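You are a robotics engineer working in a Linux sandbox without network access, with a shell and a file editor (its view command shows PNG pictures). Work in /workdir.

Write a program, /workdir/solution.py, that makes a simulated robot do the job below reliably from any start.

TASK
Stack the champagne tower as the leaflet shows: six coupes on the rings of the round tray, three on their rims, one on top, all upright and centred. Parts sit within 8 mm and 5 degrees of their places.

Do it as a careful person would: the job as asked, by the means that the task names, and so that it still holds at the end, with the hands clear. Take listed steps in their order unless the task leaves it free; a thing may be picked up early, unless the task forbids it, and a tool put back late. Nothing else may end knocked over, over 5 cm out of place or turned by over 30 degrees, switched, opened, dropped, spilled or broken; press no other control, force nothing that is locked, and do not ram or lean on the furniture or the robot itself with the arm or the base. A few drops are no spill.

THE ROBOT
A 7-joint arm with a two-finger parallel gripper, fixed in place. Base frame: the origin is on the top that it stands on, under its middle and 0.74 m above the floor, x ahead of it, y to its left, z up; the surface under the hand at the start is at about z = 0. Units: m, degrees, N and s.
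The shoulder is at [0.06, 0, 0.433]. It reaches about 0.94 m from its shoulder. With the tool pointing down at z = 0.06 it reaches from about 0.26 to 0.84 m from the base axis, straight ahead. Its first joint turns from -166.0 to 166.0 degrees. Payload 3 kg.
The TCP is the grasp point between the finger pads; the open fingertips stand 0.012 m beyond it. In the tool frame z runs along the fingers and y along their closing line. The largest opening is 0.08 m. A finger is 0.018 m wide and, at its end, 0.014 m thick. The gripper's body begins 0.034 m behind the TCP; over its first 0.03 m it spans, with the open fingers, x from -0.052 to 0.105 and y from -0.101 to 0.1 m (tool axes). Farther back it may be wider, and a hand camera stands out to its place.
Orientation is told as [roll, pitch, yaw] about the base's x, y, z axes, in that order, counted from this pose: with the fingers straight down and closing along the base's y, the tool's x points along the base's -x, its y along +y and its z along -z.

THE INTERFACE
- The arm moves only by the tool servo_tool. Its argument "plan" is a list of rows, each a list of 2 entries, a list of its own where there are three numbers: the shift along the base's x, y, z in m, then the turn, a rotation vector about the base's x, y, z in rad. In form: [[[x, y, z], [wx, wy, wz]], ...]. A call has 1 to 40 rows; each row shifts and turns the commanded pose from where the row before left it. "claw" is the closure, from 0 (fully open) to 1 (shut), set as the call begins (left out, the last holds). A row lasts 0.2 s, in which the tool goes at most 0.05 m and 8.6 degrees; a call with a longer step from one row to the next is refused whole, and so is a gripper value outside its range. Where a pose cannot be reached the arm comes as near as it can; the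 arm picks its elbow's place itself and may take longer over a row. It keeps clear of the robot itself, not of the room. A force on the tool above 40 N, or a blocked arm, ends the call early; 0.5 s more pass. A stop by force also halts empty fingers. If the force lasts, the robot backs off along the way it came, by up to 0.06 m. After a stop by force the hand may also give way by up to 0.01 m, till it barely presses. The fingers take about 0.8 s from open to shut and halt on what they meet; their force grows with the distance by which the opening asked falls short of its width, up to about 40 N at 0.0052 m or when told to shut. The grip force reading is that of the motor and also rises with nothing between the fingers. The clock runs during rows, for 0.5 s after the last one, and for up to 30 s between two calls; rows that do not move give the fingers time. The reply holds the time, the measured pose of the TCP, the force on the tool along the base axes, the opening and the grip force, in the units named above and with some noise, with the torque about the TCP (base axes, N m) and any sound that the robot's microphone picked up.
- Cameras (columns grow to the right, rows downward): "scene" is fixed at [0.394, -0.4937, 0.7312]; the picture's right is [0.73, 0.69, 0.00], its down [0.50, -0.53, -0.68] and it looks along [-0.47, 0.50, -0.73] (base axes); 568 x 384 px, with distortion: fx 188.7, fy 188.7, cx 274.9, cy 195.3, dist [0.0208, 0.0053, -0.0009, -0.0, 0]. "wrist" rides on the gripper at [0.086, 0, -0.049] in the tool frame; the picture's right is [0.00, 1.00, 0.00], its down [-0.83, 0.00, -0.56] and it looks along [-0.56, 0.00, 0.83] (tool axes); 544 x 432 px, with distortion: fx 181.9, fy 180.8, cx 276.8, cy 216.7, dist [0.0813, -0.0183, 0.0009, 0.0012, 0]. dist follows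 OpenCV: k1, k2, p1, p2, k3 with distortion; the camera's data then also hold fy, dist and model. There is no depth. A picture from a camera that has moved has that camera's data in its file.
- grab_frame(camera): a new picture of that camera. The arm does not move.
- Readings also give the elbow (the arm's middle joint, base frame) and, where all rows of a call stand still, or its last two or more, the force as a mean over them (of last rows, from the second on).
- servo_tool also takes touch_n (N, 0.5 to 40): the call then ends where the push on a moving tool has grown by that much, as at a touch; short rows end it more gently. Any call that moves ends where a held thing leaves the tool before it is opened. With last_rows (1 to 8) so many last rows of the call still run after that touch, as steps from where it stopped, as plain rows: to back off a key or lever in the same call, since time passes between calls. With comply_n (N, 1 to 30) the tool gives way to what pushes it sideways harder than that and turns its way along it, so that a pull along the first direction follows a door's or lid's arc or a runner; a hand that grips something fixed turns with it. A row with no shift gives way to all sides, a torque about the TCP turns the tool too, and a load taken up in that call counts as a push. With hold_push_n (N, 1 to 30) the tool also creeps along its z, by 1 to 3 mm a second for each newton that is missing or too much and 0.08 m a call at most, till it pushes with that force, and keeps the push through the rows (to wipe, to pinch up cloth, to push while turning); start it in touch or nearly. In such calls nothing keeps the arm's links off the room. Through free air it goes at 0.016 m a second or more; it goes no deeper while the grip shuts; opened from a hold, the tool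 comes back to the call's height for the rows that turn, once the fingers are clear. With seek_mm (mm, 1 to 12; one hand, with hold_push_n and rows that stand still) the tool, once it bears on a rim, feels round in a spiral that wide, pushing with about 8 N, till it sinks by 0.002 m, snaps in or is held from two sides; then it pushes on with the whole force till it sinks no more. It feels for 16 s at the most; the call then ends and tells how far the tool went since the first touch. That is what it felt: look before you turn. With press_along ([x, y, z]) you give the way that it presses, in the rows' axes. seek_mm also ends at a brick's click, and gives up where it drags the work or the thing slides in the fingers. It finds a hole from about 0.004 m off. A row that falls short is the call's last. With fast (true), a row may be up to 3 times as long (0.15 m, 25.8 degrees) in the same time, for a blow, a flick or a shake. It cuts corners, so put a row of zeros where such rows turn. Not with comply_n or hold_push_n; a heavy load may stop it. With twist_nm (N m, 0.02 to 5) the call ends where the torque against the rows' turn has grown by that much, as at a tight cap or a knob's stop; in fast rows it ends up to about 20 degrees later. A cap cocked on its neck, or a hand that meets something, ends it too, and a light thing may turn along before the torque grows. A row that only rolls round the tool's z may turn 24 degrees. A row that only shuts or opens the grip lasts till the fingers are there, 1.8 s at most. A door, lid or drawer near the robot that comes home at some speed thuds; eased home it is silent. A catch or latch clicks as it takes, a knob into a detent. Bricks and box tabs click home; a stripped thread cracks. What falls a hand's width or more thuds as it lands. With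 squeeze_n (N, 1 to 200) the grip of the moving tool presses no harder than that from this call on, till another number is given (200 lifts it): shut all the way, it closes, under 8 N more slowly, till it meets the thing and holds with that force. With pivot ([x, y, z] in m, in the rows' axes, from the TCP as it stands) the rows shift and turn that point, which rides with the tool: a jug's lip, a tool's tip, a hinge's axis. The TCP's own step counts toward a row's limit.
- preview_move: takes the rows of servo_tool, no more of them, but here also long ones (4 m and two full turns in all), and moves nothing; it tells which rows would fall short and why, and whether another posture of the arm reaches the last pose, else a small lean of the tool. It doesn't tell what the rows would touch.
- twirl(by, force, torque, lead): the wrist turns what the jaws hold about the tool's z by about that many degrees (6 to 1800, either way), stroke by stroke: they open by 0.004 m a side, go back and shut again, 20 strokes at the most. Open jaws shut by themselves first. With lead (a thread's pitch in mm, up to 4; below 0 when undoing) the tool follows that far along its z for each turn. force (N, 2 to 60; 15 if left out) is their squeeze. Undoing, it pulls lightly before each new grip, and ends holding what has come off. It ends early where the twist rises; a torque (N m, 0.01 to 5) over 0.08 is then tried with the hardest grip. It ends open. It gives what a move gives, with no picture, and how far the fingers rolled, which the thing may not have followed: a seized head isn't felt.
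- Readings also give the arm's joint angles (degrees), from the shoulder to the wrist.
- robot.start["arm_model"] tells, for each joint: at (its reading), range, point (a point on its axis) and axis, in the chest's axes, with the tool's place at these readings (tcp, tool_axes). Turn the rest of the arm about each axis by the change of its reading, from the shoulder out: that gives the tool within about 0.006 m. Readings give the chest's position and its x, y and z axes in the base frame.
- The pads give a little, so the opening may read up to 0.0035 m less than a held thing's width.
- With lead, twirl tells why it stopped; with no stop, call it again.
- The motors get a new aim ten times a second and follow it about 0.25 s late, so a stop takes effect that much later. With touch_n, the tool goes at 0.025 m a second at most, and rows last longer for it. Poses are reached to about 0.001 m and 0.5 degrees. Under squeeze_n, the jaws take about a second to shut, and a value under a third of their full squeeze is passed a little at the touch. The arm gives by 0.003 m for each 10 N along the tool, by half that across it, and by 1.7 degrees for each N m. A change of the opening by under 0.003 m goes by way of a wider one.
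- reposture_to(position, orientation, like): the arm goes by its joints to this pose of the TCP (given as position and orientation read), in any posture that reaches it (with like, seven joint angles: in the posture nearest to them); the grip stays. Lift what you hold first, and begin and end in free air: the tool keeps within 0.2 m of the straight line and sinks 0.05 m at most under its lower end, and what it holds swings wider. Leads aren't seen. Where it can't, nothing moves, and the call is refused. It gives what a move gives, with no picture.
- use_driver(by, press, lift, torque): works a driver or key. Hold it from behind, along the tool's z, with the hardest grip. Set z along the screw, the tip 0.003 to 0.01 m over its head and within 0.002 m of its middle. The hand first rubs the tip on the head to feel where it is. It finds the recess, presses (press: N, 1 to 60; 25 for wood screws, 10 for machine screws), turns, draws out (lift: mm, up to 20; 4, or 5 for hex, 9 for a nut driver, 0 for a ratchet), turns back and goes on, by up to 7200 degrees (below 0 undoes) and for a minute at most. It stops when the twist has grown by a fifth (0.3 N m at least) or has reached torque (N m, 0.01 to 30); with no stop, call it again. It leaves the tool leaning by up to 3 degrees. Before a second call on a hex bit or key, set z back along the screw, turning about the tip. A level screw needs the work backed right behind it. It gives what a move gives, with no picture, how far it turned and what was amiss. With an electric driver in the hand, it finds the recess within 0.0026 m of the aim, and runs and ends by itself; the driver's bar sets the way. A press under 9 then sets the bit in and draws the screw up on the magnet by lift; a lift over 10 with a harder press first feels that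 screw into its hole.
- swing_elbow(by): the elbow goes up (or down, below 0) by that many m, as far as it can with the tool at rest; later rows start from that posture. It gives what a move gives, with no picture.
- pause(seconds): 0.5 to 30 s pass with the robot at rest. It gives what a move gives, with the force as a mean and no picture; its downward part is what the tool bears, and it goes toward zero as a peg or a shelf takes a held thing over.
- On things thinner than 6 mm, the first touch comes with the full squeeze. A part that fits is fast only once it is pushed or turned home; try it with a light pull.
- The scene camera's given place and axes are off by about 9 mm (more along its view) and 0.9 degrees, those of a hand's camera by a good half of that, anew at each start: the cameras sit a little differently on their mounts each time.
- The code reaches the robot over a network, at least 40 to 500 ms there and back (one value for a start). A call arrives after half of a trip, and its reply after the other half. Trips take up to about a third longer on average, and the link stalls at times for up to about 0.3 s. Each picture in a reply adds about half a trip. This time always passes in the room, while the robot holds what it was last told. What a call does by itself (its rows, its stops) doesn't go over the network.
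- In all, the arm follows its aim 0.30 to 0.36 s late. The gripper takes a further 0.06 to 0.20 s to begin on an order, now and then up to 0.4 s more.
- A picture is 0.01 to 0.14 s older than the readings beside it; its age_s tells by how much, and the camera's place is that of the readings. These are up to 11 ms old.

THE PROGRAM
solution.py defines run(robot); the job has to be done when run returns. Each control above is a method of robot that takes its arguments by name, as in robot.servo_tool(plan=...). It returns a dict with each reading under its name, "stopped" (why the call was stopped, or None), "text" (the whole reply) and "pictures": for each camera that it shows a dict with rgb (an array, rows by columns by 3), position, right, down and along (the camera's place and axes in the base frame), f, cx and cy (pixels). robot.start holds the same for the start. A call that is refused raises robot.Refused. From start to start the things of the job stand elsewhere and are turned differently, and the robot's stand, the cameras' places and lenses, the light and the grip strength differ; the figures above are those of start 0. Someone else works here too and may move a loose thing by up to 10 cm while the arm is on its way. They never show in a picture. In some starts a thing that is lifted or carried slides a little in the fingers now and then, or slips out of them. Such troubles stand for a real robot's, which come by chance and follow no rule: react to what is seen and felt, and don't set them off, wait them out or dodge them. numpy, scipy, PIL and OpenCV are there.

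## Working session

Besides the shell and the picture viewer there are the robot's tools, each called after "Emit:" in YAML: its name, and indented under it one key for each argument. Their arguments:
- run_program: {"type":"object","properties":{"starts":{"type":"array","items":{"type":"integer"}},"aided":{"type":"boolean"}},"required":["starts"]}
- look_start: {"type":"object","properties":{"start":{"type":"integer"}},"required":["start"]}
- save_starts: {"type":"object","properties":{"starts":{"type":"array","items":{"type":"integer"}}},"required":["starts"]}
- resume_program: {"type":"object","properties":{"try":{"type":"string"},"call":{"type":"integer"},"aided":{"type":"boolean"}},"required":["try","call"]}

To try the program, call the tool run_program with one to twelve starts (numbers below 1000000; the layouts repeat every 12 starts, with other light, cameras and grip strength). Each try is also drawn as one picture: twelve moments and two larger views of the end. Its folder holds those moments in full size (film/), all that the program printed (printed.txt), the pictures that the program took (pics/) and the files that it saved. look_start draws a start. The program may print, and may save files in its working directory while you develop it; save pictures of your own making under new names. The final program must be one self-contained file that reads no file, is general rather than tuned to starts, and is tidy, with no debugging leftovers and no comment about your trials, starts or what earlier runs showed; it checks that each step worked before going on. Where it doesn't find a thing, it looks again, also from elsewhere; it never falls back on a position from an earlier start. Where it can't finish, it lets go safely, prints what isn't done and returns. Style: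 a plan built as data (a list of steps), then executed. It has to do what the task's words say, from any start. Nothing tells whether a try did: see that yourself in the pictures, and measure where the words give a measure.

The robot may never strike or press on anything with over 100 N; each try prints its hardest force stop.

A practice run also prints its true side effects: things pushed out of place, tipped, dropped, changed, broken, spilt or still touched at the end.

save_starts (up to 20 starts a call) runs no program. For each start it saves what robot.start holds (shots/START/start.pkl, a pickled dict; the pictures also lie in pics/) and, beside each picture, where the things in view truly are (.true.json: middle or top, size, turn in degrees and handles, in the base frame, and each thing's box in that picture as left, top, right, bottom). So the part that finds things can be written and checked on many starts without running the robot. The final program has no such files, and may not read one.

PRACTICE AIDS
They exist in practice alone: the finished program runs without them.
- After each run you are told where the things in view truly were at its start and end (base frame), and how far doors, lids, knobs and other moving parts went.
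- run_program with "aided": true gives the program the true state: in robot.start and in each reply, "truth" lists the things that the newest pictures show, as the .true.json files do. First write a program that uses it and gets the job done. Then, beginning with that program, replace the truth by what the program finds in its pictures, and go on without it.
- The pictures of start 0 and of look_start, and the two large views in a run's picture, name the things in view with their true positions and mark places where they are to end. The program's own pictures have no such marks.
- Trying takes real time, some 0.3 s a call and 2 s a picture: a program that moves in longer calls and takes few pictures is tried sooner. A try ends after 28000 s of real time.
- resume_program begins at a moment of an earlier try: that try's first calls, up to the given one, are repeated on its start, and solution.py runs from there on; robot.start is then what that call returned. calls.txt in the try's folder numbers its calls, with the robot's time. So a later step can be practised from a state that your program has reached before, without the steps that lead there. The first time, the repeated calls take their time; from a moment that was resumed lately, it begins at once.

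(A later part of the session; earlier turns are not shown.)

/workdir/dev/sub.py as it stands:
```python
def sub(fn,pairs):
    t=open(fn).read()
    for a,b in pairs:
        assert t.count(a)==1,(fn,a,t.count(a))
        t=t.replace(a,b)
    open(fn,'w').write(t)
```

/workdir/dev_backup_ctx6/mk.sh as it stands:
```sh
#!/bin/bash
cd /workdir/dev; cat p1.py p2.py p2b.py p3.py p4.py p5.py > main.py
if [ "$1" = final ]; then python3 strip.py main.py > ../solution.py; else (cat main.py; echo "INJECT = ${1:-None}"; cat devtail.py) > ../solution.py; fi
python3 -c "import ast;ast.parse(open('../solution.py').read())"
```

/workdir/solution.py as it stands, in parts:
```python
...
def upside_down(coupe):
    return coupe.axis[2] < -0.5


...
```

```bash
cd /workdir/dev; sed -n 901,1350p ../solution.py
```

```text
        poses = from_polar(polar)
        return from_polar(polar[self.crowding(poses, self.feet) + strain(poses) < 0.6])

    def room(self, poses):
        """How much room there is round the hand in these poses."""
        points = outline(poses)
        return np.minimum(self.clearance(points, self.obstacles()), 0.05 - self.overhang(points)).min(axis=-1)

    def open_air(self):
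        poses = self.high_poses()
        best = self.room(poses).argmax()
        return Pose(poses.position[best], poses.axes[best])

    def lookouts(self, lens, targets, count):
        """High poses from which the hand camera shows the targets from several sides."""
        poses = self.high_poses()
        free = np.ones(len(poses.position), bool)
        shown = lens.shows(np.einsum("nki,nij->nkj", targets - poses.position[:, None], poses.axes))
        cameras = poses.position + poses.axes @ lens.position
        wanted, chosen = np.ones(len(targets)), []
        while len(chosen) < count and free.any():
            best = np.argmax(np.where(free, shown @ wanted, -1.0))
            wanted *= 0.25 ** shown[best]
            free &= apart(cameras, cameras[best]) > 0.1
            chosen.append(Pose(poses.position[best], poses.axes[best]))
        return sorted(chosen, key=lambda pose: bearing(pose.position - SHOULDER))


def over_tray(tray):
    """Lookouts that keep the hand close over the tray, turned so that the camera's mount shows."""
    offset = np.append(tray[:2], 0.0) - SHOULDER
    out = unit(offset * [1, 1, 0])
    poses = []
    for ahead, aside, pitch, twist in ((-0.15, 0.0, 0, 0), (0.02, 0.14, 18, -50), (0.08, 0.0, 24, 0),
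                                       (0.02, -0.14, 18, 50), (-0.05, 0.0, 12, 90)):
        spot = offset + ahead * out + aside * np.cross(UP, out)
        poses.append(from_polar([np.clip(apart(spot, 0), 0.3, 0.66), bearing(spot), LOOKOUT_HEIGHT, 0.0, pitch, twist]))
    return poses


# ---------------------------------------------------------------------------------------- moving

STILL = [[0.0, 0.0, 0.0], [0.0, 0.0, 0.0]]


def change(start, end):
    return end.position - start.position, Rotation.from_matrix(end.axes @ start.axes.T).as_rotvec()


def rows_through(poses, step):
    """Rows of even speed through the poses, with a rest wherever the way turns sharply."""
    changes = [change(a, b) for a, b in zip(poses, poses[1:])]
    legs, last = [[poses[0]]], None
    for pose, (shift, _) in zip(poses[1:], changes):
        if np.linalg.norm(shift) > 0.002:
            if last is not None and unit(shift) @ last < 0.5:
                legs.append([legs[-1][-1]])
            last = unit(shift)
        legs[-1].append(pose)
    rows = []
    for leg in legs:
        lengths = [max(np.linalg.norm(shift) / step, np.degrees(np.linalg.norm(twist)) / 7.0, 1e-6)
                   for shift, twist in map(change, leg, leg[1:])]
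        knots = np.cumsum([0.0] + lengths)
        times = np.linspace(0.0, knots[-1], int(np.ceil(knots[-1])) + 1)
        positions = interp1d(knots, [pose.position for pose in leg], axis=0)(times)
        turns = Slerp(knots, Rotation.from_matrix([pose.axes for pose in leg]))(times)
        twists = (turns[1:] * turns[:-1].inv()).as_rotvec()
        rows += np.stack([np.diff(positions, axis=0), twists], axis=1).tolist() + [STILL]
    return rows


class Arm:
    """The robot's controls, in terms of poses."""

    def __init__(self, robot):
        self.robot, self.reading = robot, robot.start
        self.aim = self.pose
        self.lens = View(robot.start["pictures"]["wrist"]).riding(self.pose)

    @property
    def pose(self):
        axes = Rotation.from_euler("xyz", self.reading["orientation"], degrees=True).as_matrix()
        return Pose(np.array(self.reading["position"], float), axes @ FINGERS_DOWN)

    @property
    def wound_up(self):
        """Whether the upper arm or the forearm is turned far about itself."""
        joints = self.reading["joint angles"]
        return abs(joints[2]) > 50.0 or abs(joints[4]) > 90.0

    def holds(self, grip):
        return 0.3 * grip.width < self.reading["width"] < grip.width + 0.006

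    def reaches(self, poses):
        rows = [[part.tolist() for part in change(a, b)] for a, b in zip([self.aim] + poses, poses)]
        try:
            return "would fall short" not in self.robot.preview_move(plan=rows)["text"]
        except self.robot.Refused:
            return False

    def try_move(self, poses, step=0.04, **options):
        """Goes through the poses. Gives why the arm stopped on the way, or None."""
        rows = rows_through([self.aim] + poses, step)
        for first in range(0, len(rows), 40):
            self.reading = self.robot.servo_tool(plan=rows[first:first + 40], **options)
            if self.reading["stopped"] or "leant on" in self.reading["text"]:
                self.aim = self.pose
                return self.reading["stopped"] or "the arm touched something"
        shift, twist = change(self.pose, poses[-1])
        if np.linalg.norm(shift) > 0.009 or np.degrees(np.linalg.norm(twist)) > 3.0:
            self.aim = self.pose
            return "the arm fell short"
        self.aim = poses[-1]
        return None

    def move(self, poses, step=0.04, **options):
        reason = self.try_move(poses, step, **options)
        if reason:
            raise Setback(reason)

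    def trim(self, pose, within=0.0008):
        """Takes out the small error that a move leaves."""
        for _ in range(3):
            self.aim = self.pose
            if np.linalg.norm(pose.position - self.aim.position) < within:
                break
            self.move([pose], 0.004)
        self.aim = self.pose

    def raise_elbow(self):
        """Undoes the sideways drift of the elbow that moves round the base leave behind."""
        if abs(self.reading["joint angles"][2]) > 22.0:
            self.reading = self.robot.swing_elbow(by=0.3)
            self.aim = self.pose

    def reposture(self, pose):
        """Goes to a pose by the joints, into the posture with the elbow up and the forearm straight."""
        _, angle, _, roll, pitch, twist = to_polar(pose).tolist()
        self.reading = self.robot.reposture_to(position=pose.position.tolist(),
                                               orientation=[roll, pitch, wrap(twist + angle)],
                                               like=[angle, -10.0, 0.0, 135.0, 0.0, 55.0, -twist])
        self.aim = self.pose

    def jaws(self, closure):
        self.reading = self.robot.servo_tool(plan=[STILL] * 6, claw=closure)

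    def view(self, camera="wrist"):
        return View(self.robot.grab_frame(camera=camera)["pictures"][camera])


# --------------------------------------------------------------------------------------- the job

SLID = 0.006        # a coupe that has slid farther than this is set down and gripped anew
SAG = 0.004         # one that is taken up lying sags in the fingers besides
PATIENCE = 12       # so many rounds may pass without a further coupe on its mark


class Job:
    """The steps of the job, and what is known between them."""

    def __init__(self, robot):
        self.arm, self.table = Arm(robot), Table()
        self.mount = None           # the error of the hand camera's mount
        self.transfer = None        # the move of a coupe that is under way
        self.held = None            # how that coupe hangs in the fingers
        self.fewest_open = len(SLOTS)
        self.idle_rounds = 0

    # Looking round

    def view(self):
        view = self.arm.view()
        return view if self.mount is None else view.mounted(self.mount)

    def unwind(self):
        """Brings an arm that has wound itself up back to its plain posture, in the open air."""
        if self.arm.wound_up:
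            pose = self.table.open_air()
            self.arm.try_move(self.table.route(self.arm.aim, pose))
            if self.table.room(self.arm.pose) > 0.06:
                with suppress(self.arm.robot.Refused):
                    self.arm.reposture(pose)

    def look_from(self, poses):
        views = []
        for pose in poses:
            self.arm.move(self.table.route(self.arm.aim, pose))
            self.arm.raise_elbow()
            views.append(self.view())
        return views

    def look_at(self, targets):
        self.unwind()
        return self.look_from(self.table.lookouts(self.arm.lens, targets, 4))

    def search_tray(self):
        """The tray's rough place, from the scene camera or else from a sweep of the hand camera."""
        tray, score = spot_tray(self.arm.view("scene"), np.array([0.3, 0.0]), 0.75)
        for angle in (0.0, -45.0, 45.0, -90.0, 90.0):
            if score > 0.38:
                break
            view, = self.look_from([from_polar([0.3, angle, LOOKOUT_HEIGHT, 0.0, 0.0, 0.0])])
            tray, score = spot_tray(view, SHOULDER + 0.45 * heading(angle), 0.35)
        if score <= 0.38:
            raise Setback("the tray is not to be seen")
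        return tray

    def find_tray(self):
        """Finds the tray by its rings, from them how the hand camera sits, and the leaflet."""
        self.mount = None
        views = self.look_from(over_tray(self.search_tray()))
        tray, _ = spot_tray(views[2], views[2].position, 0.3)
        tray, mount, shares = calibrate(views, tray)
        if np.median(shares) < 0.4:
            raise Setback("the tray's rings do not show")
        views = [view.mounted(mount) for view in views]
        leaflet = spot_leaflet(views, tray)
        if leaflet is None:
            raise Setback("the leaflet is not to be seen")
        self.mount, self.table.tray, self.table.leaflet = mount, tray, leaflet
        return views

    def survey(self):
        """Finds the tray and the coupes, and looks from elsewhere as long as some are missing."""
        table = self.table
        if self.mount is not None:
            marks = [table.mark(slot) for slot in (SLOTS[:3] + SLOTS[-1:])]
            views = self.look_at(np.array(table.obstacles() + marks) + COUPE_HEIGHT * UP)
            table.update(views)
        if self.mount is None or (len(table.spare()) > len(table.feet) - 3 and not tray_stays(views, table.tray)):
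            views = self.find_tray()
            table.update(views)
        for _ in range(2):
            if len(table.feet + table.fallen) < len(SLOTS):
                views += self.look_at(table.area())
                table.update(views)
        if len(table.open_slots()) < self.fewest_open:
            self.fewest_open, self.idle_rounds = len(table.open_slots()), 0

    def inspect(self, slot):
        """Looks the table over again, and makes sure of every tier up to this slot's."""
        self.survey()
        if any(tier <= slot[0] for tier, _ in self.table.open_slots()):
            raise Setback("a coupe of the tower is off its mark")

    # Moving one coupe

    def pick_pose(self, transfer):
        return holding_pose(transfer.source, transfer.grip.held, transfer.pick_axes)

    def put_pose(self):
        return holding_pose(self.transfer.target, self.held, self.transfer.put_axes)

    def in_reach(self, transfer):
        source, target, grip, _, put_axes = transfer
        pick, put = self.pick_pose(transfer), holding_pose(target, grip.held, put_axes)
        try:
            way = self.table.route(self.arm.aim, drawn_out(pick, grip, HOVER))
            carry = self.table.route(raised(pick, LIFT), raised(put, OVER_RIMS), grip.held, source.foot)
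        except Setback:
            return False
        return self.arm.reaches([*way[::4], way[-1], pick, *carry[::2], *carry[-2:], put, drawn_out(put, grip, HOVER)])

    def settle_on(self, options):
        """Takes up the easiest move that is in reach; after rounds without gain it tries others."""
        options.sort(key=lambda option: option[0] + RANDOM.uniform(0.0, min(0.4 * self.idle_rounds, 2.0)))
        self.transfer = next((transfer for _, transfer in options[:40] if self.in_reach(transfer)), None)
        return self.transfer is not None

    def choose_repair(self):
        """Whether there is a fallen coupe to take up, or a coupe that has to make way."""
        rescues = [option for coupe in self.table.fallen for option in self.table.rescues(coupe)]
        roomy, tight = ([(cost, transfer) for cost, transfer in rescues if cost - transfer.grip.cost < limit]
                        for limit in (ROOMY, TIGHT))
        return self.settle_on(roomy) or self.settle_on(self.table.clearings()) or self.settle_on(tight)

    def choose(self, slot):
        self.unwind()
        if not self.settle_on(self.table.transfers(slot)):
            raise Setback("no coupe for the next place is in reach")

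    def approach(self, slot):
        """Goes to look at the coupe; from higher up if it is upside down, not to see its foot edge-on."""
        source, _, grip, _, _ = self.transfer
        hover = raised(drawn_out(self.pick_pose(self.transfer), grip, HOVER), 0.06 if upside_down(source) else 0.0)
        self.arm.move(self.table.route(self.arm.aim, hover), claw=ajar(grip))
        self.arm.raise_elbow()

    def sight(self, slot):
        """Measures the coupe from close by, since it may have been moved meanwhile."""
        source = self.transfer.source
        coupe, (shown,) = measure_coupe([self.view()], source, (8, 4, 2))
        if shown < SURE:
            raise Setback("the coupe is no longer where it was")
        self.table.remove(source)
        self.transfer = self.transfer._replace(source=coupe)

    def pinch(self, slot):
        pick = self.pick_pose(self.transfer)
        before = drawn_out(pick, self.transfer.grip, 0.024)
        self.arm.move([before], 0.012)
        self.arm.trim(before)
        self.arm.move([pick], 0.005, touch_n=3.0)
        self.arm.jaws(1.0)
        if not self.arm.holds(self.transfer.grip):
            raise Setback("the fingers missed the coupe")
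        self.held = held_in(self.arm.pose, self.transfer.source)

    def check_hold(self):
        """Measures how the coupe hangs now; measurements that agree are averaged."""
        if not self.arm.holds(self.transfer.grip):
            raise Setback("the coupe slipped out")
        view, pose = self.view(), self.arm.pose
        coupe, (shown,) = measure_held(view, hanging(pose, self.held), pose)
        if shown < SURE:
            raise Setback("the coupe does not show in the fingers")
        held = held_in(pose, coupe)
        if np.linalg.norm(held.foot - self.held.foot) < 0.003:
            held = Coupe((held.foot + self.held.foot) / 2, unit(held.axis + self.held.axis))
        self.held = held

    def check_bite(self):
        """Makes sure that the fingers still have enough of the coupe to take it higher."""
        self.check_hold()
        allowed = SLID if upright(self.transfer.source) else SLID + SAG
        if (bite(self.held) - bite(self.transfer.grip.held)).max() > allowed:
            raise Setback("the coupe slid in the fingers")

    def lift(self, slot):
        self.arm.move([raised(self.arm.aim, LIFT)], 0.01)
        self.check_bite()

    def way_over_target(self):
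        return self.table.route(self.arm.aim, raised(self.put_pose(), OVER_RIMS), self.held)

    def carry(self, slot):
        way = self.way_over_target()[:-1]
        low = [pose for pose in way if pose.position[2] < self.arm.aim.position[2] + 0.001]
        if 0 < len(low) < len(way):
            self.arm.move(low, 0.03)
            self.check_bite()
            way = way[len(low):]
        self.arm.move(way, 0.03)
        self.check_hold()

    def lower(self, slot):
        above = raised(self.put_pose(), 0.04)
        if self.arm.aim.position[2] > above.position[2] + 0.01:
            over = raised(above, self.arm.aim.position[2] - above.position[2])
            self.arm.move([over, above], 0.005, touch_n=3.0)
            self.check_hold()
            self.arm.trim(raised(self.put_pose(), 0.04))
        self.arm.move([raised(self.put_pose(), 0.012)], 0.006, touch_n=3.0)
        self.check_hold()
        self.arm.trim(raised(self.put_pose(), 0.01))

    def set_down(self, slot):
        put = self.put_pose()
        touched = self.arm.try_move([raised(put, -0.006)], 0.001, touch_n=1.6)
        if not touched or self.arm.pose.position[2] > put.position[2] + 0.006:
            self.arm.move([raised(self.arm.aim, OVER_RIMS)], 0.01)
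            raise Setback("the coupe does not come to rest at the right height")

    def let_go(self, slot):
        self.arm.jaws(ajar(self.transfer.grip))
        self.held = None
        self.arm.move([drawn_out(self.arm.aim, self.transfer.grip, HOVER)], 0.01)
        self.arm.raise_elbow()

    def check_stand(self, slot):
        target, self.transfer = self.transfer.target, None
        view = self.view()
        coupe, (shown,) = measure_coupe([view], target)
        self.table.add(coupe)
        if shown < SURE or (slot and not self.table.settled(coupe.foot, slot)):
            raise Setback("the coupe is not where it should be")
        if slot and slot[0] == 0 and not tray_stays([view], self.table.tray):
            raise Setback("the tray may have been moved")

    # After a setback

    def feel_down(self):
        """Lowers the held coupe till it rests on something."""
        lowest = hanging(self.arm.aim, self.held).foot[2]
        self.arm.try_move([raised(self.arm.aim, -lowest - 0.02)], 0.001, touch_n=1.6)

    def take_to_safety(self):
        """Brings the held coupe to just over a free spot close by, or over the place it came from."""
        spot = self.table.refuge(self.arm.aim, self.held, self.transfer.source)
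        if spot is None:
            self.transfer = self.transfer._replace(target=self.transfer.source, put_axes=self.transfer.pick_axes)
        else:
            self.transfer = self.transfer._replace(source=spot, target=spot, pick_axes=self.arm.aim.axes,
                                                   put_axes=self.arm.aim.axes)
        self.arm.move(self.way_over_target(), 0.02)
        with suppress(Setback):
            self.check_hold()
        self.arm.try_move([raised(self.put_pose(), 0.012)], 0.004, touch_n=3.0)

    def free_hand(self, at_once=False):
        """Sets a held coupe down and draws the fingers out."""
        if self.transfer is None:
            return
        if self.held is not None and self.arm.holds(self.transfer.grip) and not at_once:
            self.take_to_safety()
        if self.held is not None and self.arm.holds(self.transfer.grip):
            self.feel_down()
        self.let_go(None)
        self.table.add(self.transfer.source)
        self.transfer = None


MOVE_COUPE = [Job.approach, Job.sight, Job.pinch, Job.lift, Job.carry, Job.lower, Job.set_down, Job.let_go,
              Job.check_stand]


def build_plan(slots, repair):
    """The steps of a round: one repair, or else all that is left, each tier inspected before the next."""
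    if repair:
        return [(step, None) for step in MOVE_COUPE]
    plan = []
    for slot, following in zip(slots, slots[1:] + [None]):
        plan += [(step, slot) for step in [Job.choose] + MOVE_COUPE]
        if following is None or following[0] != slot[0]:
            plan.append((Job.inspect, slot))
    return plan


def run(robot):
    job = Job(robot)
    while job.idle_rounds < PATIENCE:
        try:
            job.free_hand()
            job.survey()
            for step, slot in build_plan(job.table.open_slots(), job.choose_repair()):
                step(job, slot)
            if not job.table.open_slots():
                print("The tower stands.")
                return
        except (Setback, robot.Refused) as reason:
            print("Setback:", str(reason)[:80])
        job.idle_rounds += 1
    for at_once in (False, True):
        with suppress(Setback, robot.Refused):
            job.free_hand(at_once)
    missing = SLOTS if job.table.tray is None else job.table.open_slots()
    print("Not done: no coupe stands well at these places (tier, number):", missing)
```

```bash
cd /workdir/dev; cat sub.py; cat devtail.py; cat strip.py; grep -n "0.06 if upside_down" p*.py; grep -n "^HOVER" p3.py
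```

```text
def sub(fn,pairs):
    t=open(fn).read()
    for a,b in pairs:
        assert t.count(a)==1,(fn,a,t.count(a))
        t=t.replace(a,b)
    open(fn,'w').write(t)


# ---- development wrapper
import re as _re
_log = None
def _fmt(x):
    if isinstance(x, np.ndarray): return np.array2string(x, precision=4 if np.abs(x).max() < 2 else 1, suppress_small=True, max_line_width=300, separator=" ").replace("\n", "")
    if isinstance(x, (float, np.floating)): return "%.4g" % x
    if isinstance(x, (tuple, list)): return "(" + " ".join(map(_fmt, x)) + ")"
    return str(x)
def note(*a):
    print("#%d" % _Proxy.calls, _re.sub(" +", " ", " ".join(map(_fmt, a))), file=_log, flush=True)
class _Proxy:
    calls = 0
    def __init__(s, r): s.r = r; s.start = r.start; s.Refused = r.Refused; s.last = r.start; s.seen = []; s.fix()
    def fix(s):
        if "wrist" not in s.start.get("pictures", {}): s.start = dict(s.start, pictures=s.r.grab_frame(camera="wrist")["pictures"])
    def __getattr__(s, name):
        def call(**k):
            _Proxy.calls += 1
            out = getattr(s.r, name)(**k)
            if "position" in out: s.last = out
            extra = [l for l in out["text"].split("\n") if l.split(":")[0] not in ("clock", "position", "orientation", "ft_force", "ft_torque", "width", "finger_force", "joint angles", "elbow", "chest position", "chest axes", "mean force", "taken", "every row is in reach") and not l.startswith("joints allow") and not (k.get("touch_n") and "changed by as much" in l)]
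            extra = [l for l in extra if not l.startswith(("stops so far", "hardest"))]
            if extra: note("  TEXT", name, " | ".join(extra)[:260], s.last["position"], s.last["width"], s.last["joint angles"])
            if name == "grab_frame":
                note("  PIC", k["camera"], "t", s.last["clock"], s.last["position"], s.last["orientation"], s.last["width"], "q", [int(q) for q in s.last["joint angles"]])
                T = [t for t in out.get("truth", []) if "coupe" in t["name"]]
                if T:
                    t = min(T, key=lambda t: np.linalg.norm(np.array(t["centre"]) + [0, 0, 0.06] - s.last["position"]))
                    if np.linalg.norm(np.array(t["centre"]) + [0, 0, 0.06] - s.last["position"]) < 0.15: note("  TRUE", t["centre"], t["tilt"], t["foot_top_z"])
                for t in out.get("truth", []):
                    key = (t["name"], np.array(t["centre"] + [t["tilt"] / 1000]))
                    if not any(n == key[0] and np.linalg.norm(c - key[1]) < 0.0025 for n, c in s.seen):
                        s.seen.append(key)
                        if ("coupe" not in t["name"] or np.linalg.norm(np.array(t["centre"]) + [0, 0, 0.045] - s.last["position"]) > 0.07) and (s.last["clock"] > 1): note("  NEW", t["name"], t["centre"], t["tilt"])
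            return out
        return call
_run = run
def run(robot):
    global _log
    _log = open("log.txt", "w"); _Proxy.calls = 0
    _run(_Proxy(robot))
    _log.close()
try:
    INJECT
except NameError:
    INJECT = None
if INJECT and max(INJECT) < 100:
    _lift = Job.lift
    def _lift2(self, slot):
        _lift(self, slot)
        self.lifts = getattr(self, "lifts", 0) + 1
        if slot is not None and self.lifts in INJECT:
            rng = np.random.default_rng(int(abs(self.arm.aim.position[0]) * 1e4))
            a = self.arm.aim
            up = raised(a, 0.02)
            axes = turn(np.radians(35) * heading(rng.uniform(0, 360, 8))) @ up.axes
            P = Pose(np.tile(up.position, (8, 1)), axes)
            k = np.argmin(np.maximum(self.table.crowding(P, self.table.obstacles(), self.held) + strain(P), 1.5))
            self.arm.move([up, Pose(up.position, axes[k])], 0.01)
            note("INJECT drop")
            self.arm.jaws(0.5)
            self.arm.reading = self.arm.robot.pause(seconds=2)
            self.arm.move([raised(self.arm.aim, 0.04), raised(a, 0.06)], 0.01)
            raise Setback("injected drop")
    MOVE_COUPE[MOVE_COUPE.index(_lift)] = _lift2
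if INJECT and max(INJECT) < 100:
    _bite = Job.check_bite
    def _bite2(self):
        _bite(self)
        self.bites = getattr(self, "bites", 0) + 1
        if -self.bites in INJECT:
            note("INJECT slide"); raise Setback("injected slide")
    Job.check_bite = _bite2

if INJECT and 100 in INJECT:
    _carry = Job.carry
    def _carry2(self, slot):
        rng = np.random.default_rng(int(abs(self.table.tray[0]) * 1e6))
        self.drop_at = getattr(self, "drop_at", None) or rng.integers(INJECT[1], 11)
        self.carries = getattr(self, "carries", 0) + 1
        if slot is not None and self.carries in (self.drop_at, self.drop_at + INJECT[2]):
            way = self.way_over_target()[:-1]
            k = rng.choice([i for i, p in enumerate(way) if p.position[2] > way[-1].position[2] - 0.001])
            self.arm.move(way[:k + 1], 0.03)
            note("INJECT fall", self.carries, hanging(self.arm.aim, self.held).foot)
            self.arm.try_move(way[k:k + 4], 0.01, claw=0.8)
            self.arm.reading = self.arm.robot.pause(seconds=2)
            self.arm.jaws(1.0)
            raise Setback("injected fall")
        _carry(self, slot)
    MOVE_COUPE[MOVE_COUPE.index(_carry)] = _carry2
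try:
    SEED
    _init = Job.__init__
    def _init2(self, robot):
        _init(self, robot); T = self.table
        T.ever_seen, T.tray, self.mount, T.leaflet = list(np.array(SEED[0])), np.array(SEED[1]), np.array(SEED[2]), tuple(np.array(SEED[3]))
        T.feet = [T.mark(s) for s in SLOTS[:7]]
    Job.__init__ = _init2
except NameError:
    pass

if INJECT and 200 in INJECT:
    _rep = Job.choose_repair
    def _rep2(self):
        T = self.table
        if len(T.open_slots()) > 4: return _rep(self)
        self.tries = getattr(self, "tries", 0) + 1
        if any(map(upside_down, T.fallen)) or self.tries > 6: self.stage = 3
        elif getattr(self, "stage", 0) < 3: self.stage = 2 if T.fallen else 1
        global SURE; SURE = 0.43
        if self.stage > 2: return _rep(self)
        self.idle_rounds = 0
        span = ACROSS_FOOT_GRIPS
        if self.stage == 1:
            foot = min(T.spare(), key=lambda f: abs(apart(f, SHOULDER) - 0.45))
            def handy(c): return T.vacant(np.array([c.foot, c.foot + COUPE_HEIGHT * c.axis]), foot).all() and T.best_grasp(c, span, foot)[0] < 4
            laid = [lying(s - 0.045 * heading(a), a) for s in T.free_spots(foot)[:100] for a in np.arange(0.0, 360.0, 30.0)]
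            ok = self.settle_on(T.pairings([Coupe(foot, UP)], list(filter(handy, laid)), RIGHTING_GRIPS, foot))
        else:
            c = T.fallen[0]
            ok = self.settle_on(T.pairings([c], [Coupe(s + COUPE_HEIGHT * UP, -UP) for s in T.free_spots(c.foot)[:30]], span, c.foot))
            if not ok: ok = self.settle_on(T.pairings([c], [l for l in (lying(s - 0.045 * heading(a), a) for s in T.free_spots(c.foot)[:100] for a in np.arange(0.0, 360.0, 30.0)) if T.vacant(np.array([l.foot, l.foot + COUPE_HEIGHT * l.axis]), c.foot).all() and T.best_grasp(l, span, c.foot)[0] < 4], FOOT_GRIPS, c.foot))
        if not ok and self.stage == 1:
            laid = [lying(s - 0.045 * heading(a), a) for s in T.free_spots(foot)[:40] for a in np.arange(0.0, 360.0, 30.0)]
            ok = self.settle_on(T.pairings([Coupe(foot, UP)], [c for c in laid if T.vacant(np.array([c.foot, c.foot + COUPE_HEIGHT * c.axis]), foot).all()], RIGHTING_GRIPS, foot))
        note("INJECT stage", self.stage, ok)
        if ok: SURE = 0.2
        return ok
    Job.choose_repair = _rep2
    _surv = Job.survey
    def _surv2(self):
        global SURE; SURE = 0.43
        _surv(self)
    Job.survey = _surv2
    _insp = Job.inspect
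    def _insp2(self, slot):
        if not hasattr(self, "stage"): raise Setback("injection begins")
        _insp(self, slot)
    Job.inspect = _insp2
import re,sys
t=open(sys.argv[1]).read()
t="".join(l for l in t.splitlines(True) if not re.match(r'\s*(if options: )?note\(',l))
t=re.sub(r'\n{4,}','\n\n\n',t)
t=re.sub(r'([^\n])\n\n(def |class |# ---)',r'\1\n\n\n\2',t)
sys.stdout.write(t.rstrip()+"\n")
p5.py:143:        hover = raised(drawn_out(self.pick_pose(self.transfer), grip, HOVER), 0.06 if upside_down(source) else 0.0)
7:HOVER = 0.045                       # the hand looks at a coupe from this far off its grip
```

```bash
cd /workdir/dev; python3 - <<'E'
from sub import sub
sub('p3.py',[("HOVER = 0.045                       # the hand looks at a coupe from this far off its grip\n",
"HOVER = 0.045                       # the hand looks at a coupe from this far off its grip\nPEEK = 0.06                         # and from so much higher at one that is upside down\n")])
sub('p5.py',[("0.06 if upside_down(source) else 0.0","PEEK if upside_down(source) else 0.0")])
E
./mk.sh final
cat > lint.py <<'E'
import ast,re,collections
src=open('../solution.py').read()
for i,l in enumerate(src.splitlines(),1):
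    if len(l)>120: print('long',i,len(l))
    if l!=l.rstrip(): print('trail',i)
tree=ast.parse(src)
names=collections.Counter(re.findall(r'[A-Za-z_]\w*',src))
for n in ast.walk(tree):
    if isinstance(n,(ast.FunctionDef,ast.ClassDef)) and names[n.name]<2: print('unused def',n.name)
    if isinstance(n,ast.FunctionDef):
        st={x.id for x in ast.walk(n) if isinstance(x,ast.Name) and isinstance(x.ctx,ast.Store)}
        ld={x.id for x in ast.walk(n) if isinstance(x,ast.Name) and isinstance(x.ctx,ast.Load)}
        for u in st-ld-{'_'}: print('unused local',n.name,u)
        for a in n.args.args:
            if a.arg not in ld and a.arg not in('self','slot'): print('unused arg',n.name,a.arg)
for n in tree.body:
    if isinstance(n,ast.Assign):
        for x in ast.walk(n):
            if isinstance(x,ast.Name) and isinstance(x.ctx,ast.Store) and names[x.id]<2: print('unused const',x.id)
    if isinstance(n,(ast.Import,ast.ImportFrom)):
        for a in n.names:
            if names[(a.asname or a.name)]<2: print('unused import',a.name)
print('note' in names, 'open' in re.findall(r'\b(open)\(',src))
E
python3 lint.py; cp ../solution.py ../final_v2.py
```

```text
unused def run
False False
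```

Emit:
run_program:
  starts: [300,301,302,303,304,305,306,307,308,309,310,311]
  aided: false

```text
start 300: the program ran to its end; ended at 452 s after 262 calls; force stops 0; side effects: none; picture: runs/034_start300/film.png
truly, at the start (base frame, m): tower tray middle [0.299, -0.039, 0.008], turned -84.0 degrees; champagne coupe middle [0.226, 0.185, 0.045], turned -90.0 degrees; champagne coupe middle [0.326, 0.196, 0.045], turned -96.0 degrees; champagne coupe middle [0.43, 0.185, 0.045], turned -90.0 degrees; champagne coupe middle [0.25, 0.311, 0.045], turned -105.0 degrees; champagne coupe middle [0.406, 0.309, 0.045], turned -96.0 degrees; champagne coupe middle [0.155, -0.277, 0.045], turned -89.0 degrees; champagne coupe middle [0.279, -0.27, 0.045], turned -80.0 degrees; champagne coupe middle [0.43, -0.265, 0.045], turned -90.0 degrees; champagne coupe middle [0.226, -0.374, 0.045], turned -90.0 degrees; champagne coupe middle [0.43, -0.372, 0.045], turned -86.0 degrees; gold-rimmed flute middle [0.315, -0.555, 0.072], turned -90.0 degrees; gin miniature middle [0.415, -0.565, 0.051], turned -90.0 degrees; gold-rimmed flute middle [0.315, -0.655, 0.072], turned -90.0 degrees; champagne piccolo middle [0.415, -0.655, 0.095], turned -90.0 degrees; lemon spiral middle [0.21, -0.592, 0.013], turned 0.0 degrees
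truly, at the end (base frame, m): tower tray middle [0.299, -0.039, 0.008], turned -84.0 degrees; champagne coupe middle [0.249, -0.046, 0.14], turned -127.0 degrees; champagne coupe middle [0.339, 0.049, 0.05], turned -88.0 degrees; champagne coupe middle [0.271, -0.001, 0.05], turned -35.0 degrees; champagne coupe middle [0.32, 0.006, 0.14], turned -98.0 degrees; champagne coupe middle [0.299, -0.04, 0.23], turned -67.0 degrees; champagne coupe middle [0.278, -0.085, 0.05], turned 7.0 degrees; champagne coupe middle [0.199, -0.049, 0.05], turned -111.0 degrees; champagne coupe middle [0.349, -0.036, 0.05], turned 5.0 degrees; champagne coupe middle [0.327, -0.077, 0.14], turned -79.0 degrees; champagne coupe middle [0.354, -0.12, 0.05], turned 1.0 degrees; leaflet middle [0.582, -0.04, 0.133], turned -90.0 degrees
The tower stands.

start 301: the program ran to its end; ended at 633 s after 763 calls; force stops 0; side effects: none; picture: runs/034_start301/film.png
truly, at the start (base frame, m): tower tray middle [0.476, -0.311, 0.008], turned -180.0 degrees; champagne coupe middle [0.555, -0.096, 0.045], turned -157.0 degrees; champagne coupe middle [0.686, -0.31, 0.045], turned -174.0 degrees; champagne coupe middle [0.686, -0.416, 0.045], turned -178.0 degrees; champagne coupe middle [0.749, -0.207, 0.045], turned 173.0 degrees; champagne coupe middle [0.819, -0.422, 0.045], turned -167.0 degrees; champagne coupe middle [0.233, -0.161, 0.045], turned 162.0 degrees; champagne coupe middle [0.229, -0.305, 0.045], turned -170.0 degrees; champagne coupe middle [0.234, -0.426, 0.045], turned -177.0 degrees; champagne coupe middle [0.092, -0.261, 0.045], turned 148.0 degrees; champagne coupe middle [0.082, -0.391, 0.045], turned -169.0 degrees
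truly, at the end (base frame, m): tower tray middle [0.476, -0.311, 0.008], turned -180.0 degrees; champagne coupe middle [0.475, -0.213, 0.05], turned -173.0 degrees; champagne coupe middle [0.518, -0.288, 0.05], turned -117.0 degrees; champagne coupe middle [0.476, -0.36, 0.05], turned 106.0 degrees; champagne coupe middle [0.562, -0.36, 0.05], turned 114.0 degrees; champagne coupe middle [0.846, -0.472, 0.045], turned -165.0 degrees; champagne coupe middle [0.519, -0.336, 0.14], turned 154.0 degrees; champagne coupe middle [0.388, -0.358, 0.05], turned 152.0 degrees; champagne coupe middle [0.433, -0.286, 0.05], turned -162.0 degrees; champagne coupe middle [0.432, -0.337, 0.14], turned 80.0 degrees; champagne coupe middle [0.476, -0.262, 0.14], turned -93.0 degrees
Setback: the coupe is no longer where it was
Setback: no coupe for the next place is in reach
Setback: no coupe for the next place is in reach
Setback: no coupe for the next place is in reach
Setback: no coupe for the next place is in reach
Setback: no coupe for the next place is in reach
Setback: no coupe for the next place is in reach
Setback: no coupe for the next place is in reach
Setback: no coupe for the next place is in reach
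Setback: no coupe for the next place is in reach
Setback: no coupe for the next place is in reach
Setback: no coupe for the next place is in reach
Not done: no coupe stands well at these places (tier, number): [(2, 0)]

start 302: the program ran to its end; ended at 527 s after 308 calls; force stops 0; side effects: none; picture: runs/034_start302/film.png
truly, at the start (base frame, m): tower tray middle [0.463, -0.306, 0.008], turned -175.0 degrees; champagne coupe middle [0.698, -0.154, 0.045], turned 170.0 degrees; champagne coupe middle [0.683, -0.315, 0.045], turned 174.0 degrees; champagne coupe middle [0.691, -0.42, 0.045], turned 177.0 degrees; champagne coupe middle [0.828, -0.201, 0.045], turned 161.0 degrees; champagne coupe middle [0.81, -0.325, 0.045], turned -159.0 degrees; champagne coupe middle [0.231, -0.194, 0.045], turned 178.0 degrees; champagne coupe middle [0.229, -0.304, 0.045], turned -169.0 degrees; champagne coupe middle [0.235, -0.43, 0.045], turned 180.0 degrees; champagne coupe middle [0.109, -0.273, 0.045], turned 177.0 degrees; champagne coupe middle [0.107, -0.446, 0.045], turned 157.0 degrees; gin miniature middle [-0.065, -0.415, 0.051], turned 180.0 degrees; gold-rimmed flute middle [-0.055, -0.315, 0.072], turned -180.0 degrees; leaflet middle [0.46, -0.582, 0.133], turned 180.0 degrees
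truly, at the end (base frame, m): tower tray middle [0.463, -0.306, 0.008], turned -175.0 degrees; champagne coupe middle [0.454, -0.207, 0.05], turned 163.0 degrees; champagne coupe middle [0.417, -0.286, 0.05], turned -166.0 degrees; champagne coupe middle [0.503, -0.279, 0.05], turned 109.0 degrees; champagne coupe middle [0.551, -0.348, 0.05], turned 84.0 degrees; champagne coupe middle [0.507, -0.327, 0.14], turned 88.0 degrees; champagne coupe middle [0.459, -0.256, 0.14], turned 151.0 degrees; champagne coupe middle [0.466, -0.355, 0.05], turned 175.0 degrees; champagne coupe middle [0.381, -0.362, 0.05], turned -180.0 degrees; champagne coupe middle [0.462, -0.306, 0.23], turned -84.0 degrees; champagne coupe middle [0.422, -0.335, 0.14], turned 149.0 degrees; leaflet middle [0.46, -0.582, 0.133], turned 180.0 degrees
Setback: the coupe slid in the fingers
The tower stands.

start 303: the program ran to its end; ended at 424 s after 266 calls; force stops 0; side effects: none; picture: runs/034_start303/film.png
truly, at the start (base frame, m): tower tray middle [0.547, 0.103, 0.008], turned -137.0 degrees; champagne coupe middle [0.628, 0.324, 0.045], turned -125.0 degrees; champagne coupe middle [0.711, 0.258, 0.045], turned -135.0 degrees; champagne coupe middle [0.78, 0.193, 0.045], turned -137.0 degrees; champagne coupe middle [0.709, 0.426, 0.045], turned -102.0 degrees; champagne coupe middle [0.835, 0.33, 0.045], turned -113.0 degrees; champagne coupe middle [0.257, 0.048, 0.045], turned -106.0 degrees; champagne coupe middle [0.387, -0.049, 0.045], turned -145.0 degrees; champagne coupe middle [0.461, -0.117, 0.045], turned -135.0 degrees; champagne coupe middle [0.255, -0.116, 0.045], turned -127.0 degrees; champagne coupe middle [0.379, -0.234,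 0.045], turned -123.0 degrees; leaflet middle [0.737, -0.086, 0.133], turned -135.0 degrees; gold-rimmed flute middle [0.184, -0.262, 0.072], turned -135.0 degrees; gin miniature middle [0.247, -0.339, 0.051], turned -135.0 degrees
truly, at the end (base frame, m): tower tray middle [0.547, 0.103, 0.008], turned -137.0 degrees; champagne coupe middle [0.479, 0.175, 0.05], turned -125.0 degrees; champagne coupe middle [0.562, 0.15, 0.05], turned 179.0 degrees; champagne coupe middle [0.581, 0.066, 0.05], turned -90.0 degrees; champagne coupe middle [0.644, 0.125, 0.05], turned 167.0 degrees; champagne coupe middle [0.594, 0.114, 0.14], turned 93.0 degrees; champagne coupe middle [0.547, 0.102, 0.23], turned -120.0 degrees; champagne coupe middle [0.499, 0.091, 0.05], turned -84.0 degrees; champagne coupe middle [0.517, 0.007, 0.05], turned -149.0 degrees; champagne coupe middle [0.531, 0.056, 0.14], turned -128.0 degrees; champagne coupe middle [0.514, 0.138, 0.14], turned -62.0 degrees; leaflet middle [0.737, -0.086, 0.133], turned -135.0 degrees
The tower stands.

start 304: the program ran to its end; ended at 480 s after 307 calls; force stops 0; side effects: none; picture: runs/034_start304/film.png
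truly, at the start (base frame, m): tower tray middle [0.552, 0.108, 0.008], turned -137.0 degrees; champagne coupe middle [0.637, 0.337, 0.045], turned -138.0 degrees; champagne coupe middle [0.723, 0.26, 0.045], turned -131.0 degrees; champagne coupe middle [0.787, 0.185, 0.045], turned -134.0 degrees; champagne coupe middle [0.71, 0.447, 0.045], turned -145.0 degrees; champagne coupe middle [0.823, 0.376, 0.045], turned -132.0 degrees; champagne coupe middle [0.27, 0.031, 0.045], turned -134.0 degrees; champagne coupe middle [0.364, -0.036, 0.045], turned -132.0 degrees; champagne coupe middle [0.453, -0.116, 0.045], turned -152.0 degrees; champagne coupe middle [0.275, -0.112, 0.045], turned -123.0 degrees; champagne coupe middle [0.383, -0.228, 0.045], turned -114.0 degrees; leaflet middle [0.737, -0.086, 0.133], turned -135.0 degrees
truly, at the end (base frame, m): tower tray middle [0.552, 0.108, 0.008], turned -137.0 degrees; champagne coupe middle [0.486, 0.179, 0.05], turned -147.0 degrees; champagne coupe middle [0.569, 0.153, 0.05], turned 161.0 degrees; champagne coupe middle [0.586, 0.073, 0.05], turned 149.0 degrees; champagne coupe middle [0.647, 0.128, 0.05], turned 139.0 degrees; champagne coupe middle [0.551, 0.107, 0.23], turned 91.0 degrees; champagne coupe middle [0.599, 0.118, 0.14], turned -152.0 degrees; champagne coupe middle [0.522, 0.013, 0.05], turned 169.0 degrees; champagne coupe middle [0.503, 0.096, 0.05], turned -94.0 degrees; champagne coupe middle [0.537, 0.059, 0.14], turned -100.0 degrees; champagne coupe middle [0.517, 0.144, 0.14], turned -46.0 degrees; leaflet middle [0.737, -0.086, 0.133], turned -135.0 degrees
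Setback: the coupe is no longer where it was
Setback: the coupe slid in the fingers
The tower stands.

start 305: the program ran to its end; ended at 460 s after 273 calls; force stops 0; side effects: none; picture: runs/034_start305/film.png
truly, at the start (base frame, m): tower tray middle [0.467, -0.295, 0.008], turned -179.0 degrees; champagne coupe middle [0.679, -0.188, 0.045], turned -175.0 degrees; champagne coupe middle [0.687, -0.332, 0.045], turned 177.0 degrees; champagne coupe middle [0.685, -0.43, 0.045], turned 180.0 degrees; champagne coupe middle [0.806, -0.218, 0.045], turned -146.0 degrees; champagne coupe middle [0.803, -0.389, 0.045], turned -175.0 degrees; champagne coupe middle [0.215, -0.145, 0.045], turned 164.0 degrees; champagne coupe middle [0.245, -0.326, 0.045], turned 161.0 degrees; champagne coupe middle [0.235, -0.43, 0.045], turned 180.0 degrees; champagne coupe middle [0.112, -0.263, 0.045], turned -175.0 degrees; champagne coupe middle [0.096, -0.371, 0.045], turned 174.0 degrees; gin miniature middle [-0.065, -0.415, 0.051], turned 180.0 degrees; gold-rimmed flute middle [-0.055, -0.315, 0.072], turned -180.0 degrees; leaflet middle [0.46, -0.582, 0.133], turned 180.0 degrees
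truly, at the end (base frame, m): tower tray middle [0.467, -0.295, 0.008], turned -179.0 degrees; champagne coupe middle [0.465, -0.196, 0.05], turned 179.0 degrees; champagne coupe middle [0.51, -0.271, 0.05], turned 103.0 degrees; champagne coupe middle [0.467, -0.345, 0.05], turned -84.0 degrees; champagne coupe middle [0.553, -0.343, 0.05], turned 132.0 degrees; champagne coupe middle [0.51, -0.319, 0.14], turned 49.0 degrees; champagne coupe middle [0.468, -0.298, 0.23], turned 179.0 degrees; champagne coupe middle [0.383, -0.346, 0.05], turned 145.0 degrees; champagne coupe middle [0.424, -0.272, 0.05], turned -149.0 degrees; champagne coupe middle [0.424, -0.321, 0.14], turned 125.0 degrees; champagne coupe middle [0.465, -0.245, 0.14], turned -102.0 degrees; leaflet middle [0.46, -0.582, 0.133], turned 180.0 degrees
The tower stands.

start 306: the program ran to its end; ended at 474 s after 262 calls; force stops 0; side effects: none; picture: runs/034_start306/film.png
truly, at the start (base frame, m): tower tray middle [0.458, -0.308, 0.008], turned -178.0 degrees; champagne coupe middle [0.686, -0.183, 0.045], turned -171.0 degrees; champagne coupe middle [0.681, -0.324, 0.045], turned -166.0 degrees; champagne coupe middle [0.677, -0.428, 0.045], turned -177.0 degrees; champagne coupe middle [0.829, -0.2, 0.045], turned 162.0 degrees; champagne coupe middle [0.846, -0.326, 0.045], turned 171.0 degrees; champagne coupe middle [0.227, -0.221, 0.045], turned 177.0 degrees; champagne coupe middle [0.246, -0.329, 0.045], turned 179.0 degrees; champagne coupe middle [0.245, -0.429, 0.045], turned -179.0 degrees; champagne coupe middle [0.1, -0.261, 0.045], turned -168.0 degrees; champagne coupe middle [0.094, -0.384, 0.045], turned -164.0 degrees
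truly, at the end (base frame, m): tower tray middle [0.458, -0.308, 0.008], turned -178.0 degrees; champagne coupe middle [0.454, -0.209, 0.05], turned -178.0 degrees; champagne coupe middle [0.46, -0.357, 0.05], turned 109.0 degrees; champagne coupe middle [0.545, -0.355, 0.05], turned 59.0 degrees; champagne coupe middle [0.458, -0.307, 0.23], turned 42.0 degrees; champagne coupe middle [0.456, -0.258, 0.14], turned -147.0 degrees; champagne coupe middle [0.374, -0.36, 0.05], turned 158.0 degrees; champagne coupe middle [0.414, -0.285, 0.05], turned -149.0 degrees; champagne coupe middle [0.501, -0.332, 0.14], turned -115.0 degrees; champagne coupe middle [0.415, -0.335, 0.14], turned -156.0 degrees; leaflet middle [0.46, -0.582, 0.133], turned 180.0 degrees
The tower stands.

start 307: the program ran to its end; ended at 424 s after 276 calls; force stops 0; side effects: none; picture: runs/034_start307/film.png
truly, at the start (base frame, m): tower tray middle [0.288, -0.043, 0.008], turned -94.0 degrees; champagne coupe middle [0.223, 0.185, 0.045], turned -86.0 degrees; champagne coupe middle [0.324, 0.192, 0.045], turned -86.0 degrees; champagne coupe middle [0.422, 0.189, 0.045], turned -92.0 degrees; champagne coupe middle [0.253, 0.334, 0.045], turned -93.0 degrees; champagne coupe middle [0.423, 0.302, 0.045], turned -110.0 degrees; champagne coupe middle [0.185, -0.269, 0.045], turned -85.0 degrees; champagne coupe middle [0.316, -0.272, 0.045], turned -98.0 degrees; champagne coupe middle [0.423, -0.274, 0.045], turned -87.0 degrees; champagne coupe middle [0.208, -0.411, 0.045], turned -93.0 degrees; champagne coupe middle [0.429, -0.382, 0.045], turned -105.0 degrees; leaflet middle [0.582, -0.04, 0.133], turned -90.0 degrees
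truly, at the end (base frame, m): tower tray middle [0.288, -0.043, 0.008], turned -94.0 degrees; champagne coupe middle [0.238, -0.041, 0.14], turned -126.0 degrees; champagne coupe middle [0.336, -0.046, 0.05], turned -108.0 degrees; champagne coupe middle [0.265, 0.0, 0.05], turned -44.0 degrees; champagne coupe middle [0.288, -0.044, 0.23], turned -106.0 degrees; champagne coupe middle [0.314, -0.001, 0.14], turned -80.0 degrees; champagne coupe middle [0.19, -0.037, 0.05], turned -118.0 degrees; champagne coupe middle [0.26, -0.083, 0.05], turned 16.0 degrees; champagne coupe middle [0.342, 0.04, 0.05], turned -81.0 degrees; champagne coupe middle [0.31, -0.088, 0.14], turned 43.0 degrees; champagne coupe middle [0.332, -0.131, 0.05], turned -24.0 degrees; leaflet middle [0.582, -0.04, 0.133], turned -90.0 degrees
The tower stands.

start 308: the program ran to its end; ended at 555 s after 309 calls; force stops 0; side effects: none; picture: runs/034_start308/film.png
truly, at the start (base frame, m): tower tray middle [0.534, 0.117, 0.008], turned -129.0 degrees; champagne coupe middle [0.584, 0.393, 0.045], turned -131.0 degrees; champagne coupe middle [0.725, 0.257, 0.045], turned -128.0 degrees; champagne coupe middle [0.788, 0.18, 0.045], turned -135.0 degrees; champagne coupe middle [0.705, 0.454, 0.045], turned -137.0 degrees; champagne coupe middle [0.877, 0.245, 0.045], turned -148.0 degrees; champagne coupe middle [0.288, 0.036, 0.045], turned -139.0 degrees; champagne coupe middle [0.366, -0.048, 0.045], turned -134.0 degrees; champagne coupe middle [0.456, -0.119, 0.045], turned -137.0 degrees; champagne coupe middle [0.254, -0.098, 0.045], turned -144.0 degrees; champagne coupe middle [0.362, -0.197, 0.045], turned -158.0 degrees; gin miniature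 middle [0.247, -0.339, 0.051], turned -135.0 degrees; gold-rimmed flute middle [0.184, -0.262, 0.072], turned -135.0 degrees; champagne piccolo middle [0.184, -0.403, 0.095], turned -135.0 degrees; leaflet middle [0.734, -0.088, 0.133], turned -135.0 degrees; gold-rimmed flute middle [0.113, -0.332, 0.072], turned -135.0 degrees
truly, at the end (base frame, m): tower tray middle [0.534, 0.117, 0.008], turned -129.0 degrees; champagne coupe middle [0.458, 0.18, 0.05], turned -145.0 degrees; champagne coupe middle [0.544, 0.164, 0.05], turned 165.0 degrees; champagne coupe middle [0.572, 0.085, 0.05], turned -107.0 degrees; champagne coupe middle [0.628, 0.151, 0.05], turned 132.0 degrees; champagne coupe middle [0.534, 0.116, 0.23], turned 90.0 degrees; champagne coupe middle [0.527, 0.067, 0.14], turned -176.0 degrees; champagne coupe middle [0.518, 0.019, 0.05], turned 168.0 degrees; champagne coupe middle [0.489, 0.099, 0.05], turned -130.0 degrees; champagne coupe middle [0.581, 0.134, 0.14], turned -79.0 degrees; champagne coupe middle [0.495, 0.148, 0.14], turned -84.0 degrees
Setback: the coupe is no longer where it was
Setback: the coupe slid in the fingers
The tower stands.

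start 309: the program ran to its end; ended at 493 s after 306 calls; force stops 0; side effects: none; picture: runs/034_start309/film.png
truly, at the start (base frame, m): tower tray middle [0.457, -0.305, 0.008], turned 179.0 degrees; champagne coupe middle [0.667, -0.207, 0.045], turned -175.0 degrees; champagne coupe middle [0.68, -0.32, 0.045], turned 170.0 degrees; champagne coupe middle [0.692, -0.426, 0.045], turned 179.0 degrees; champagne coupe middle [0.819, -0.203, 0.045], turned -172.0 degrees; champagne coupe middle [0.824, -0.403, 0.045], turned -169.0 degrees; champagne coupe middle [0.236, -0.217, 0.045], turned 175.0 degrees; champagne coupe middle [0.233, -0.329, 0.045], turned 180.0 degrees; champagne coupe middle [0.239, -0.429, 0.045], turned -180.0 degrees; champagne coupe middle [0.09, -0.253, 0.045], turned 155.0 degrees; champagne coupe middle [0.12, -0.381, 0.045], turned -148.0 degrees; leaflet middle [0.46, -0.582, 0.133], turned 180.0 degrees
truly, at the end (base frame, m): tower tray middle [0.457, -0.305, 0.008], turned 179.0 degrees; champagne coupe middle [0.458, -0.206, 0.05], turned 180.0 degrees; champagne coupe middle [0.454, -0.355, 0.05], turned -125.0 degrees; champagne coupe middle [0.541, -0.355, 0.05], turned 130.0 degrees; champagne coupe middle [0.456, -0.304, 0.23], turned 61.0 degrees; champagne coupe middle [0.456, -0.255, 0.14], turned -155.0 degrees; champagne coupe middle [0.37, -0.353, 0.05], turned 141.0 degrees; champagne coupe middle [0.413, -0.28, 0.05], turned -163.0 degrees; champagne coupe middle [0.499, -0.33, 0.14], turned -138.0 degrees; champagne coupe middle [0.413, -0.329, 0.14], turned -147.0 degrees; leaflet middle [0.46, -0.582, 0.133], turned 180.0 degrees
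Setback: the coupe is no longer where it was
Setback: the coupe slid in the fingers
The tower stands.

start 310: the program ran to its end; ended at 464 s after 265 calls; force stops 0; side effects: none; picture: runs/034_start310/film.png
truly, at the start (base frame, m): tower tray middle [0.454, -0.308, 0.008], turned 177.0 degrees; champagne coupe middle [0.68, -0.153, 0.045], turned 162.0 degrees; champagne coupe middle [0.691, -0.318, 0.045], turned -173.0 degrees; champagne coupe middle [0.679, -0.426, 0.045], turned 177.0 degrees; champagne coupe middle [0.831, -0.244, 0.045], turned 169.0 degrees; champagne coupe middle [0.801, -0.361, 0.045], turned 172.0 degrees; champagne coupe middle [0.209, -0.157, 0.045], turned 177.0 degrees; champagne coupe middle [0.236, -0.329, 0.045], turned -171.0 degrees; champagne coupe middle [0.235, -0.43, 0.045], turned 180.0 degrees; champagne coupe middle [0.102, -0.254, 0.045], turned 167.0 degrees; champagne coupe middle [0.091, -0.427, 0.045], turned 165.0 degrees; leaflet middle [0.46, -0.582, 0.133], turned 180.0 degrees
truly, at the end (base frame, m): tower tray middle [0.454, -0.308, 0.008], turned 177.0 degrees; champagne coupe middle [0.458, -0.21, 0.05], turned 148.0 degrees; champagne coupe middle [0.498, -0.285, 0.05], turned 158.0 degrees; champagne coupe middle [0.45, -0.358, 0.05], turned -132.0 degrees; champagne coupe middle [0.536, -0.361, 0.05], turned 56.0 degrees; champagne coupe middle [0.494, -0.334, 0.14], turned 52.0 degrees; champagne coupe middle [0.453, -0.308, 0.23], turned 140.0 degrees; champagne coupe middle [0.412, -0.281, 0.05], turned -124.0 degrees; champagne coupe middle [0.366, -0.351, 0.05], turned 142.0 degrees; champagne coupe middle [0.408, -0.33, 0.14], turned 173.0 degrees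; champagne coupe middle [0.457, -0.258, 0.14], turned -133.0 degrees; leaflet middle [0.46, -0.582, 0.133], turned 180.0 degrees
The tower stands.

start 311: the program ran to its end; ended at 422 s after 277 calls; force stops 0; side effects: none; picture: runs/034_start311/film.png
truly, at the start (base frame, m): tower tray middle [0.307, -0.057, 0.008], turned -91.0 degrees; champagne coupe middle [0.21, 0.18, 0.045], turned -90.0 degrees; champagne coupe middle [0.312, 0.159, 0.045], turned -100.0 degrees; champagne coupe middle [0.423, 0.157, 0.045], turned -81.0 degrees; champagne coupe middle [0.248, 0.3, 0.045], turned -71.0 degrees; champagne coupe middle [0.467, 0.309, 0.045], turned -100.0 degrees; champagne coupe middle [0.201, -0.271, 0.045], turned -99.0 degrees; champagne coupe middle [0.32, -0.265, 0.045], turned -90.0 degrees; champagne coupe middle [0.426, -0.271, 0.045], turned -85.0 degrees; champagne coupe middle [0.266, -0.375, 0.045], turned -90.0 degrees; champagne coupe middle [0.404, -0.385, 0.045], turned -96.0 degrees; leaflet middle [0.582, -0.04, 0.133], turned -90.0 degrees; gin miniature middle [0.415, -0.565, 0.051], turned -90.0 degrees; gold-rimmed flute middle [0.315, -0.555, 0.072], turned -90.0 degrees; champagne piccolo middle [0.415, -0.655, 0.095], turned -90.0 degrees; gold-rimmed flute middle [0.315, -0.655, 0.072], turned -90.0 degrees
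truly, at the end (base frame, m): tower tray middle [0.307, -0.057, 0.008], turned -91.0 degrees; champagne coupe middle [0.255, -0.056, 0.14], turned -126.0 degrees; champagne coupe middle [0.357, 0.027, 0.05], turned -108.0 degrees; champagne coupe middle [0.282, -0.015, 0.05], turned -42.0 degrees; champagne coupe middle [0.332, -0.015, 0.14], turned -95.0 degrees; champagne coupe middle [0.306, -0.058, 0.23], turned -66.0 degrees; champagne coupe middle [0.207, -0.054, 0.05], turned -88.0 degrees; champagne coupe middle [0.281, -0.099, 0.05], turned -172.0 degrees; champagne coupe middle [0.355, -0.057, 0.05], turned -152.0 degrees; champagne coupe middle [0.33, -0.099, 0.14], turned -93.0 degrees; champagne coupe middle [0.354, -0.143, 0.05], turned -134.0 degrees; leaflet middle [0.582, -0.04, 0.133], turned -90.0 degrees
Setback: the coupe is no longer where it was
The tower stands.
```

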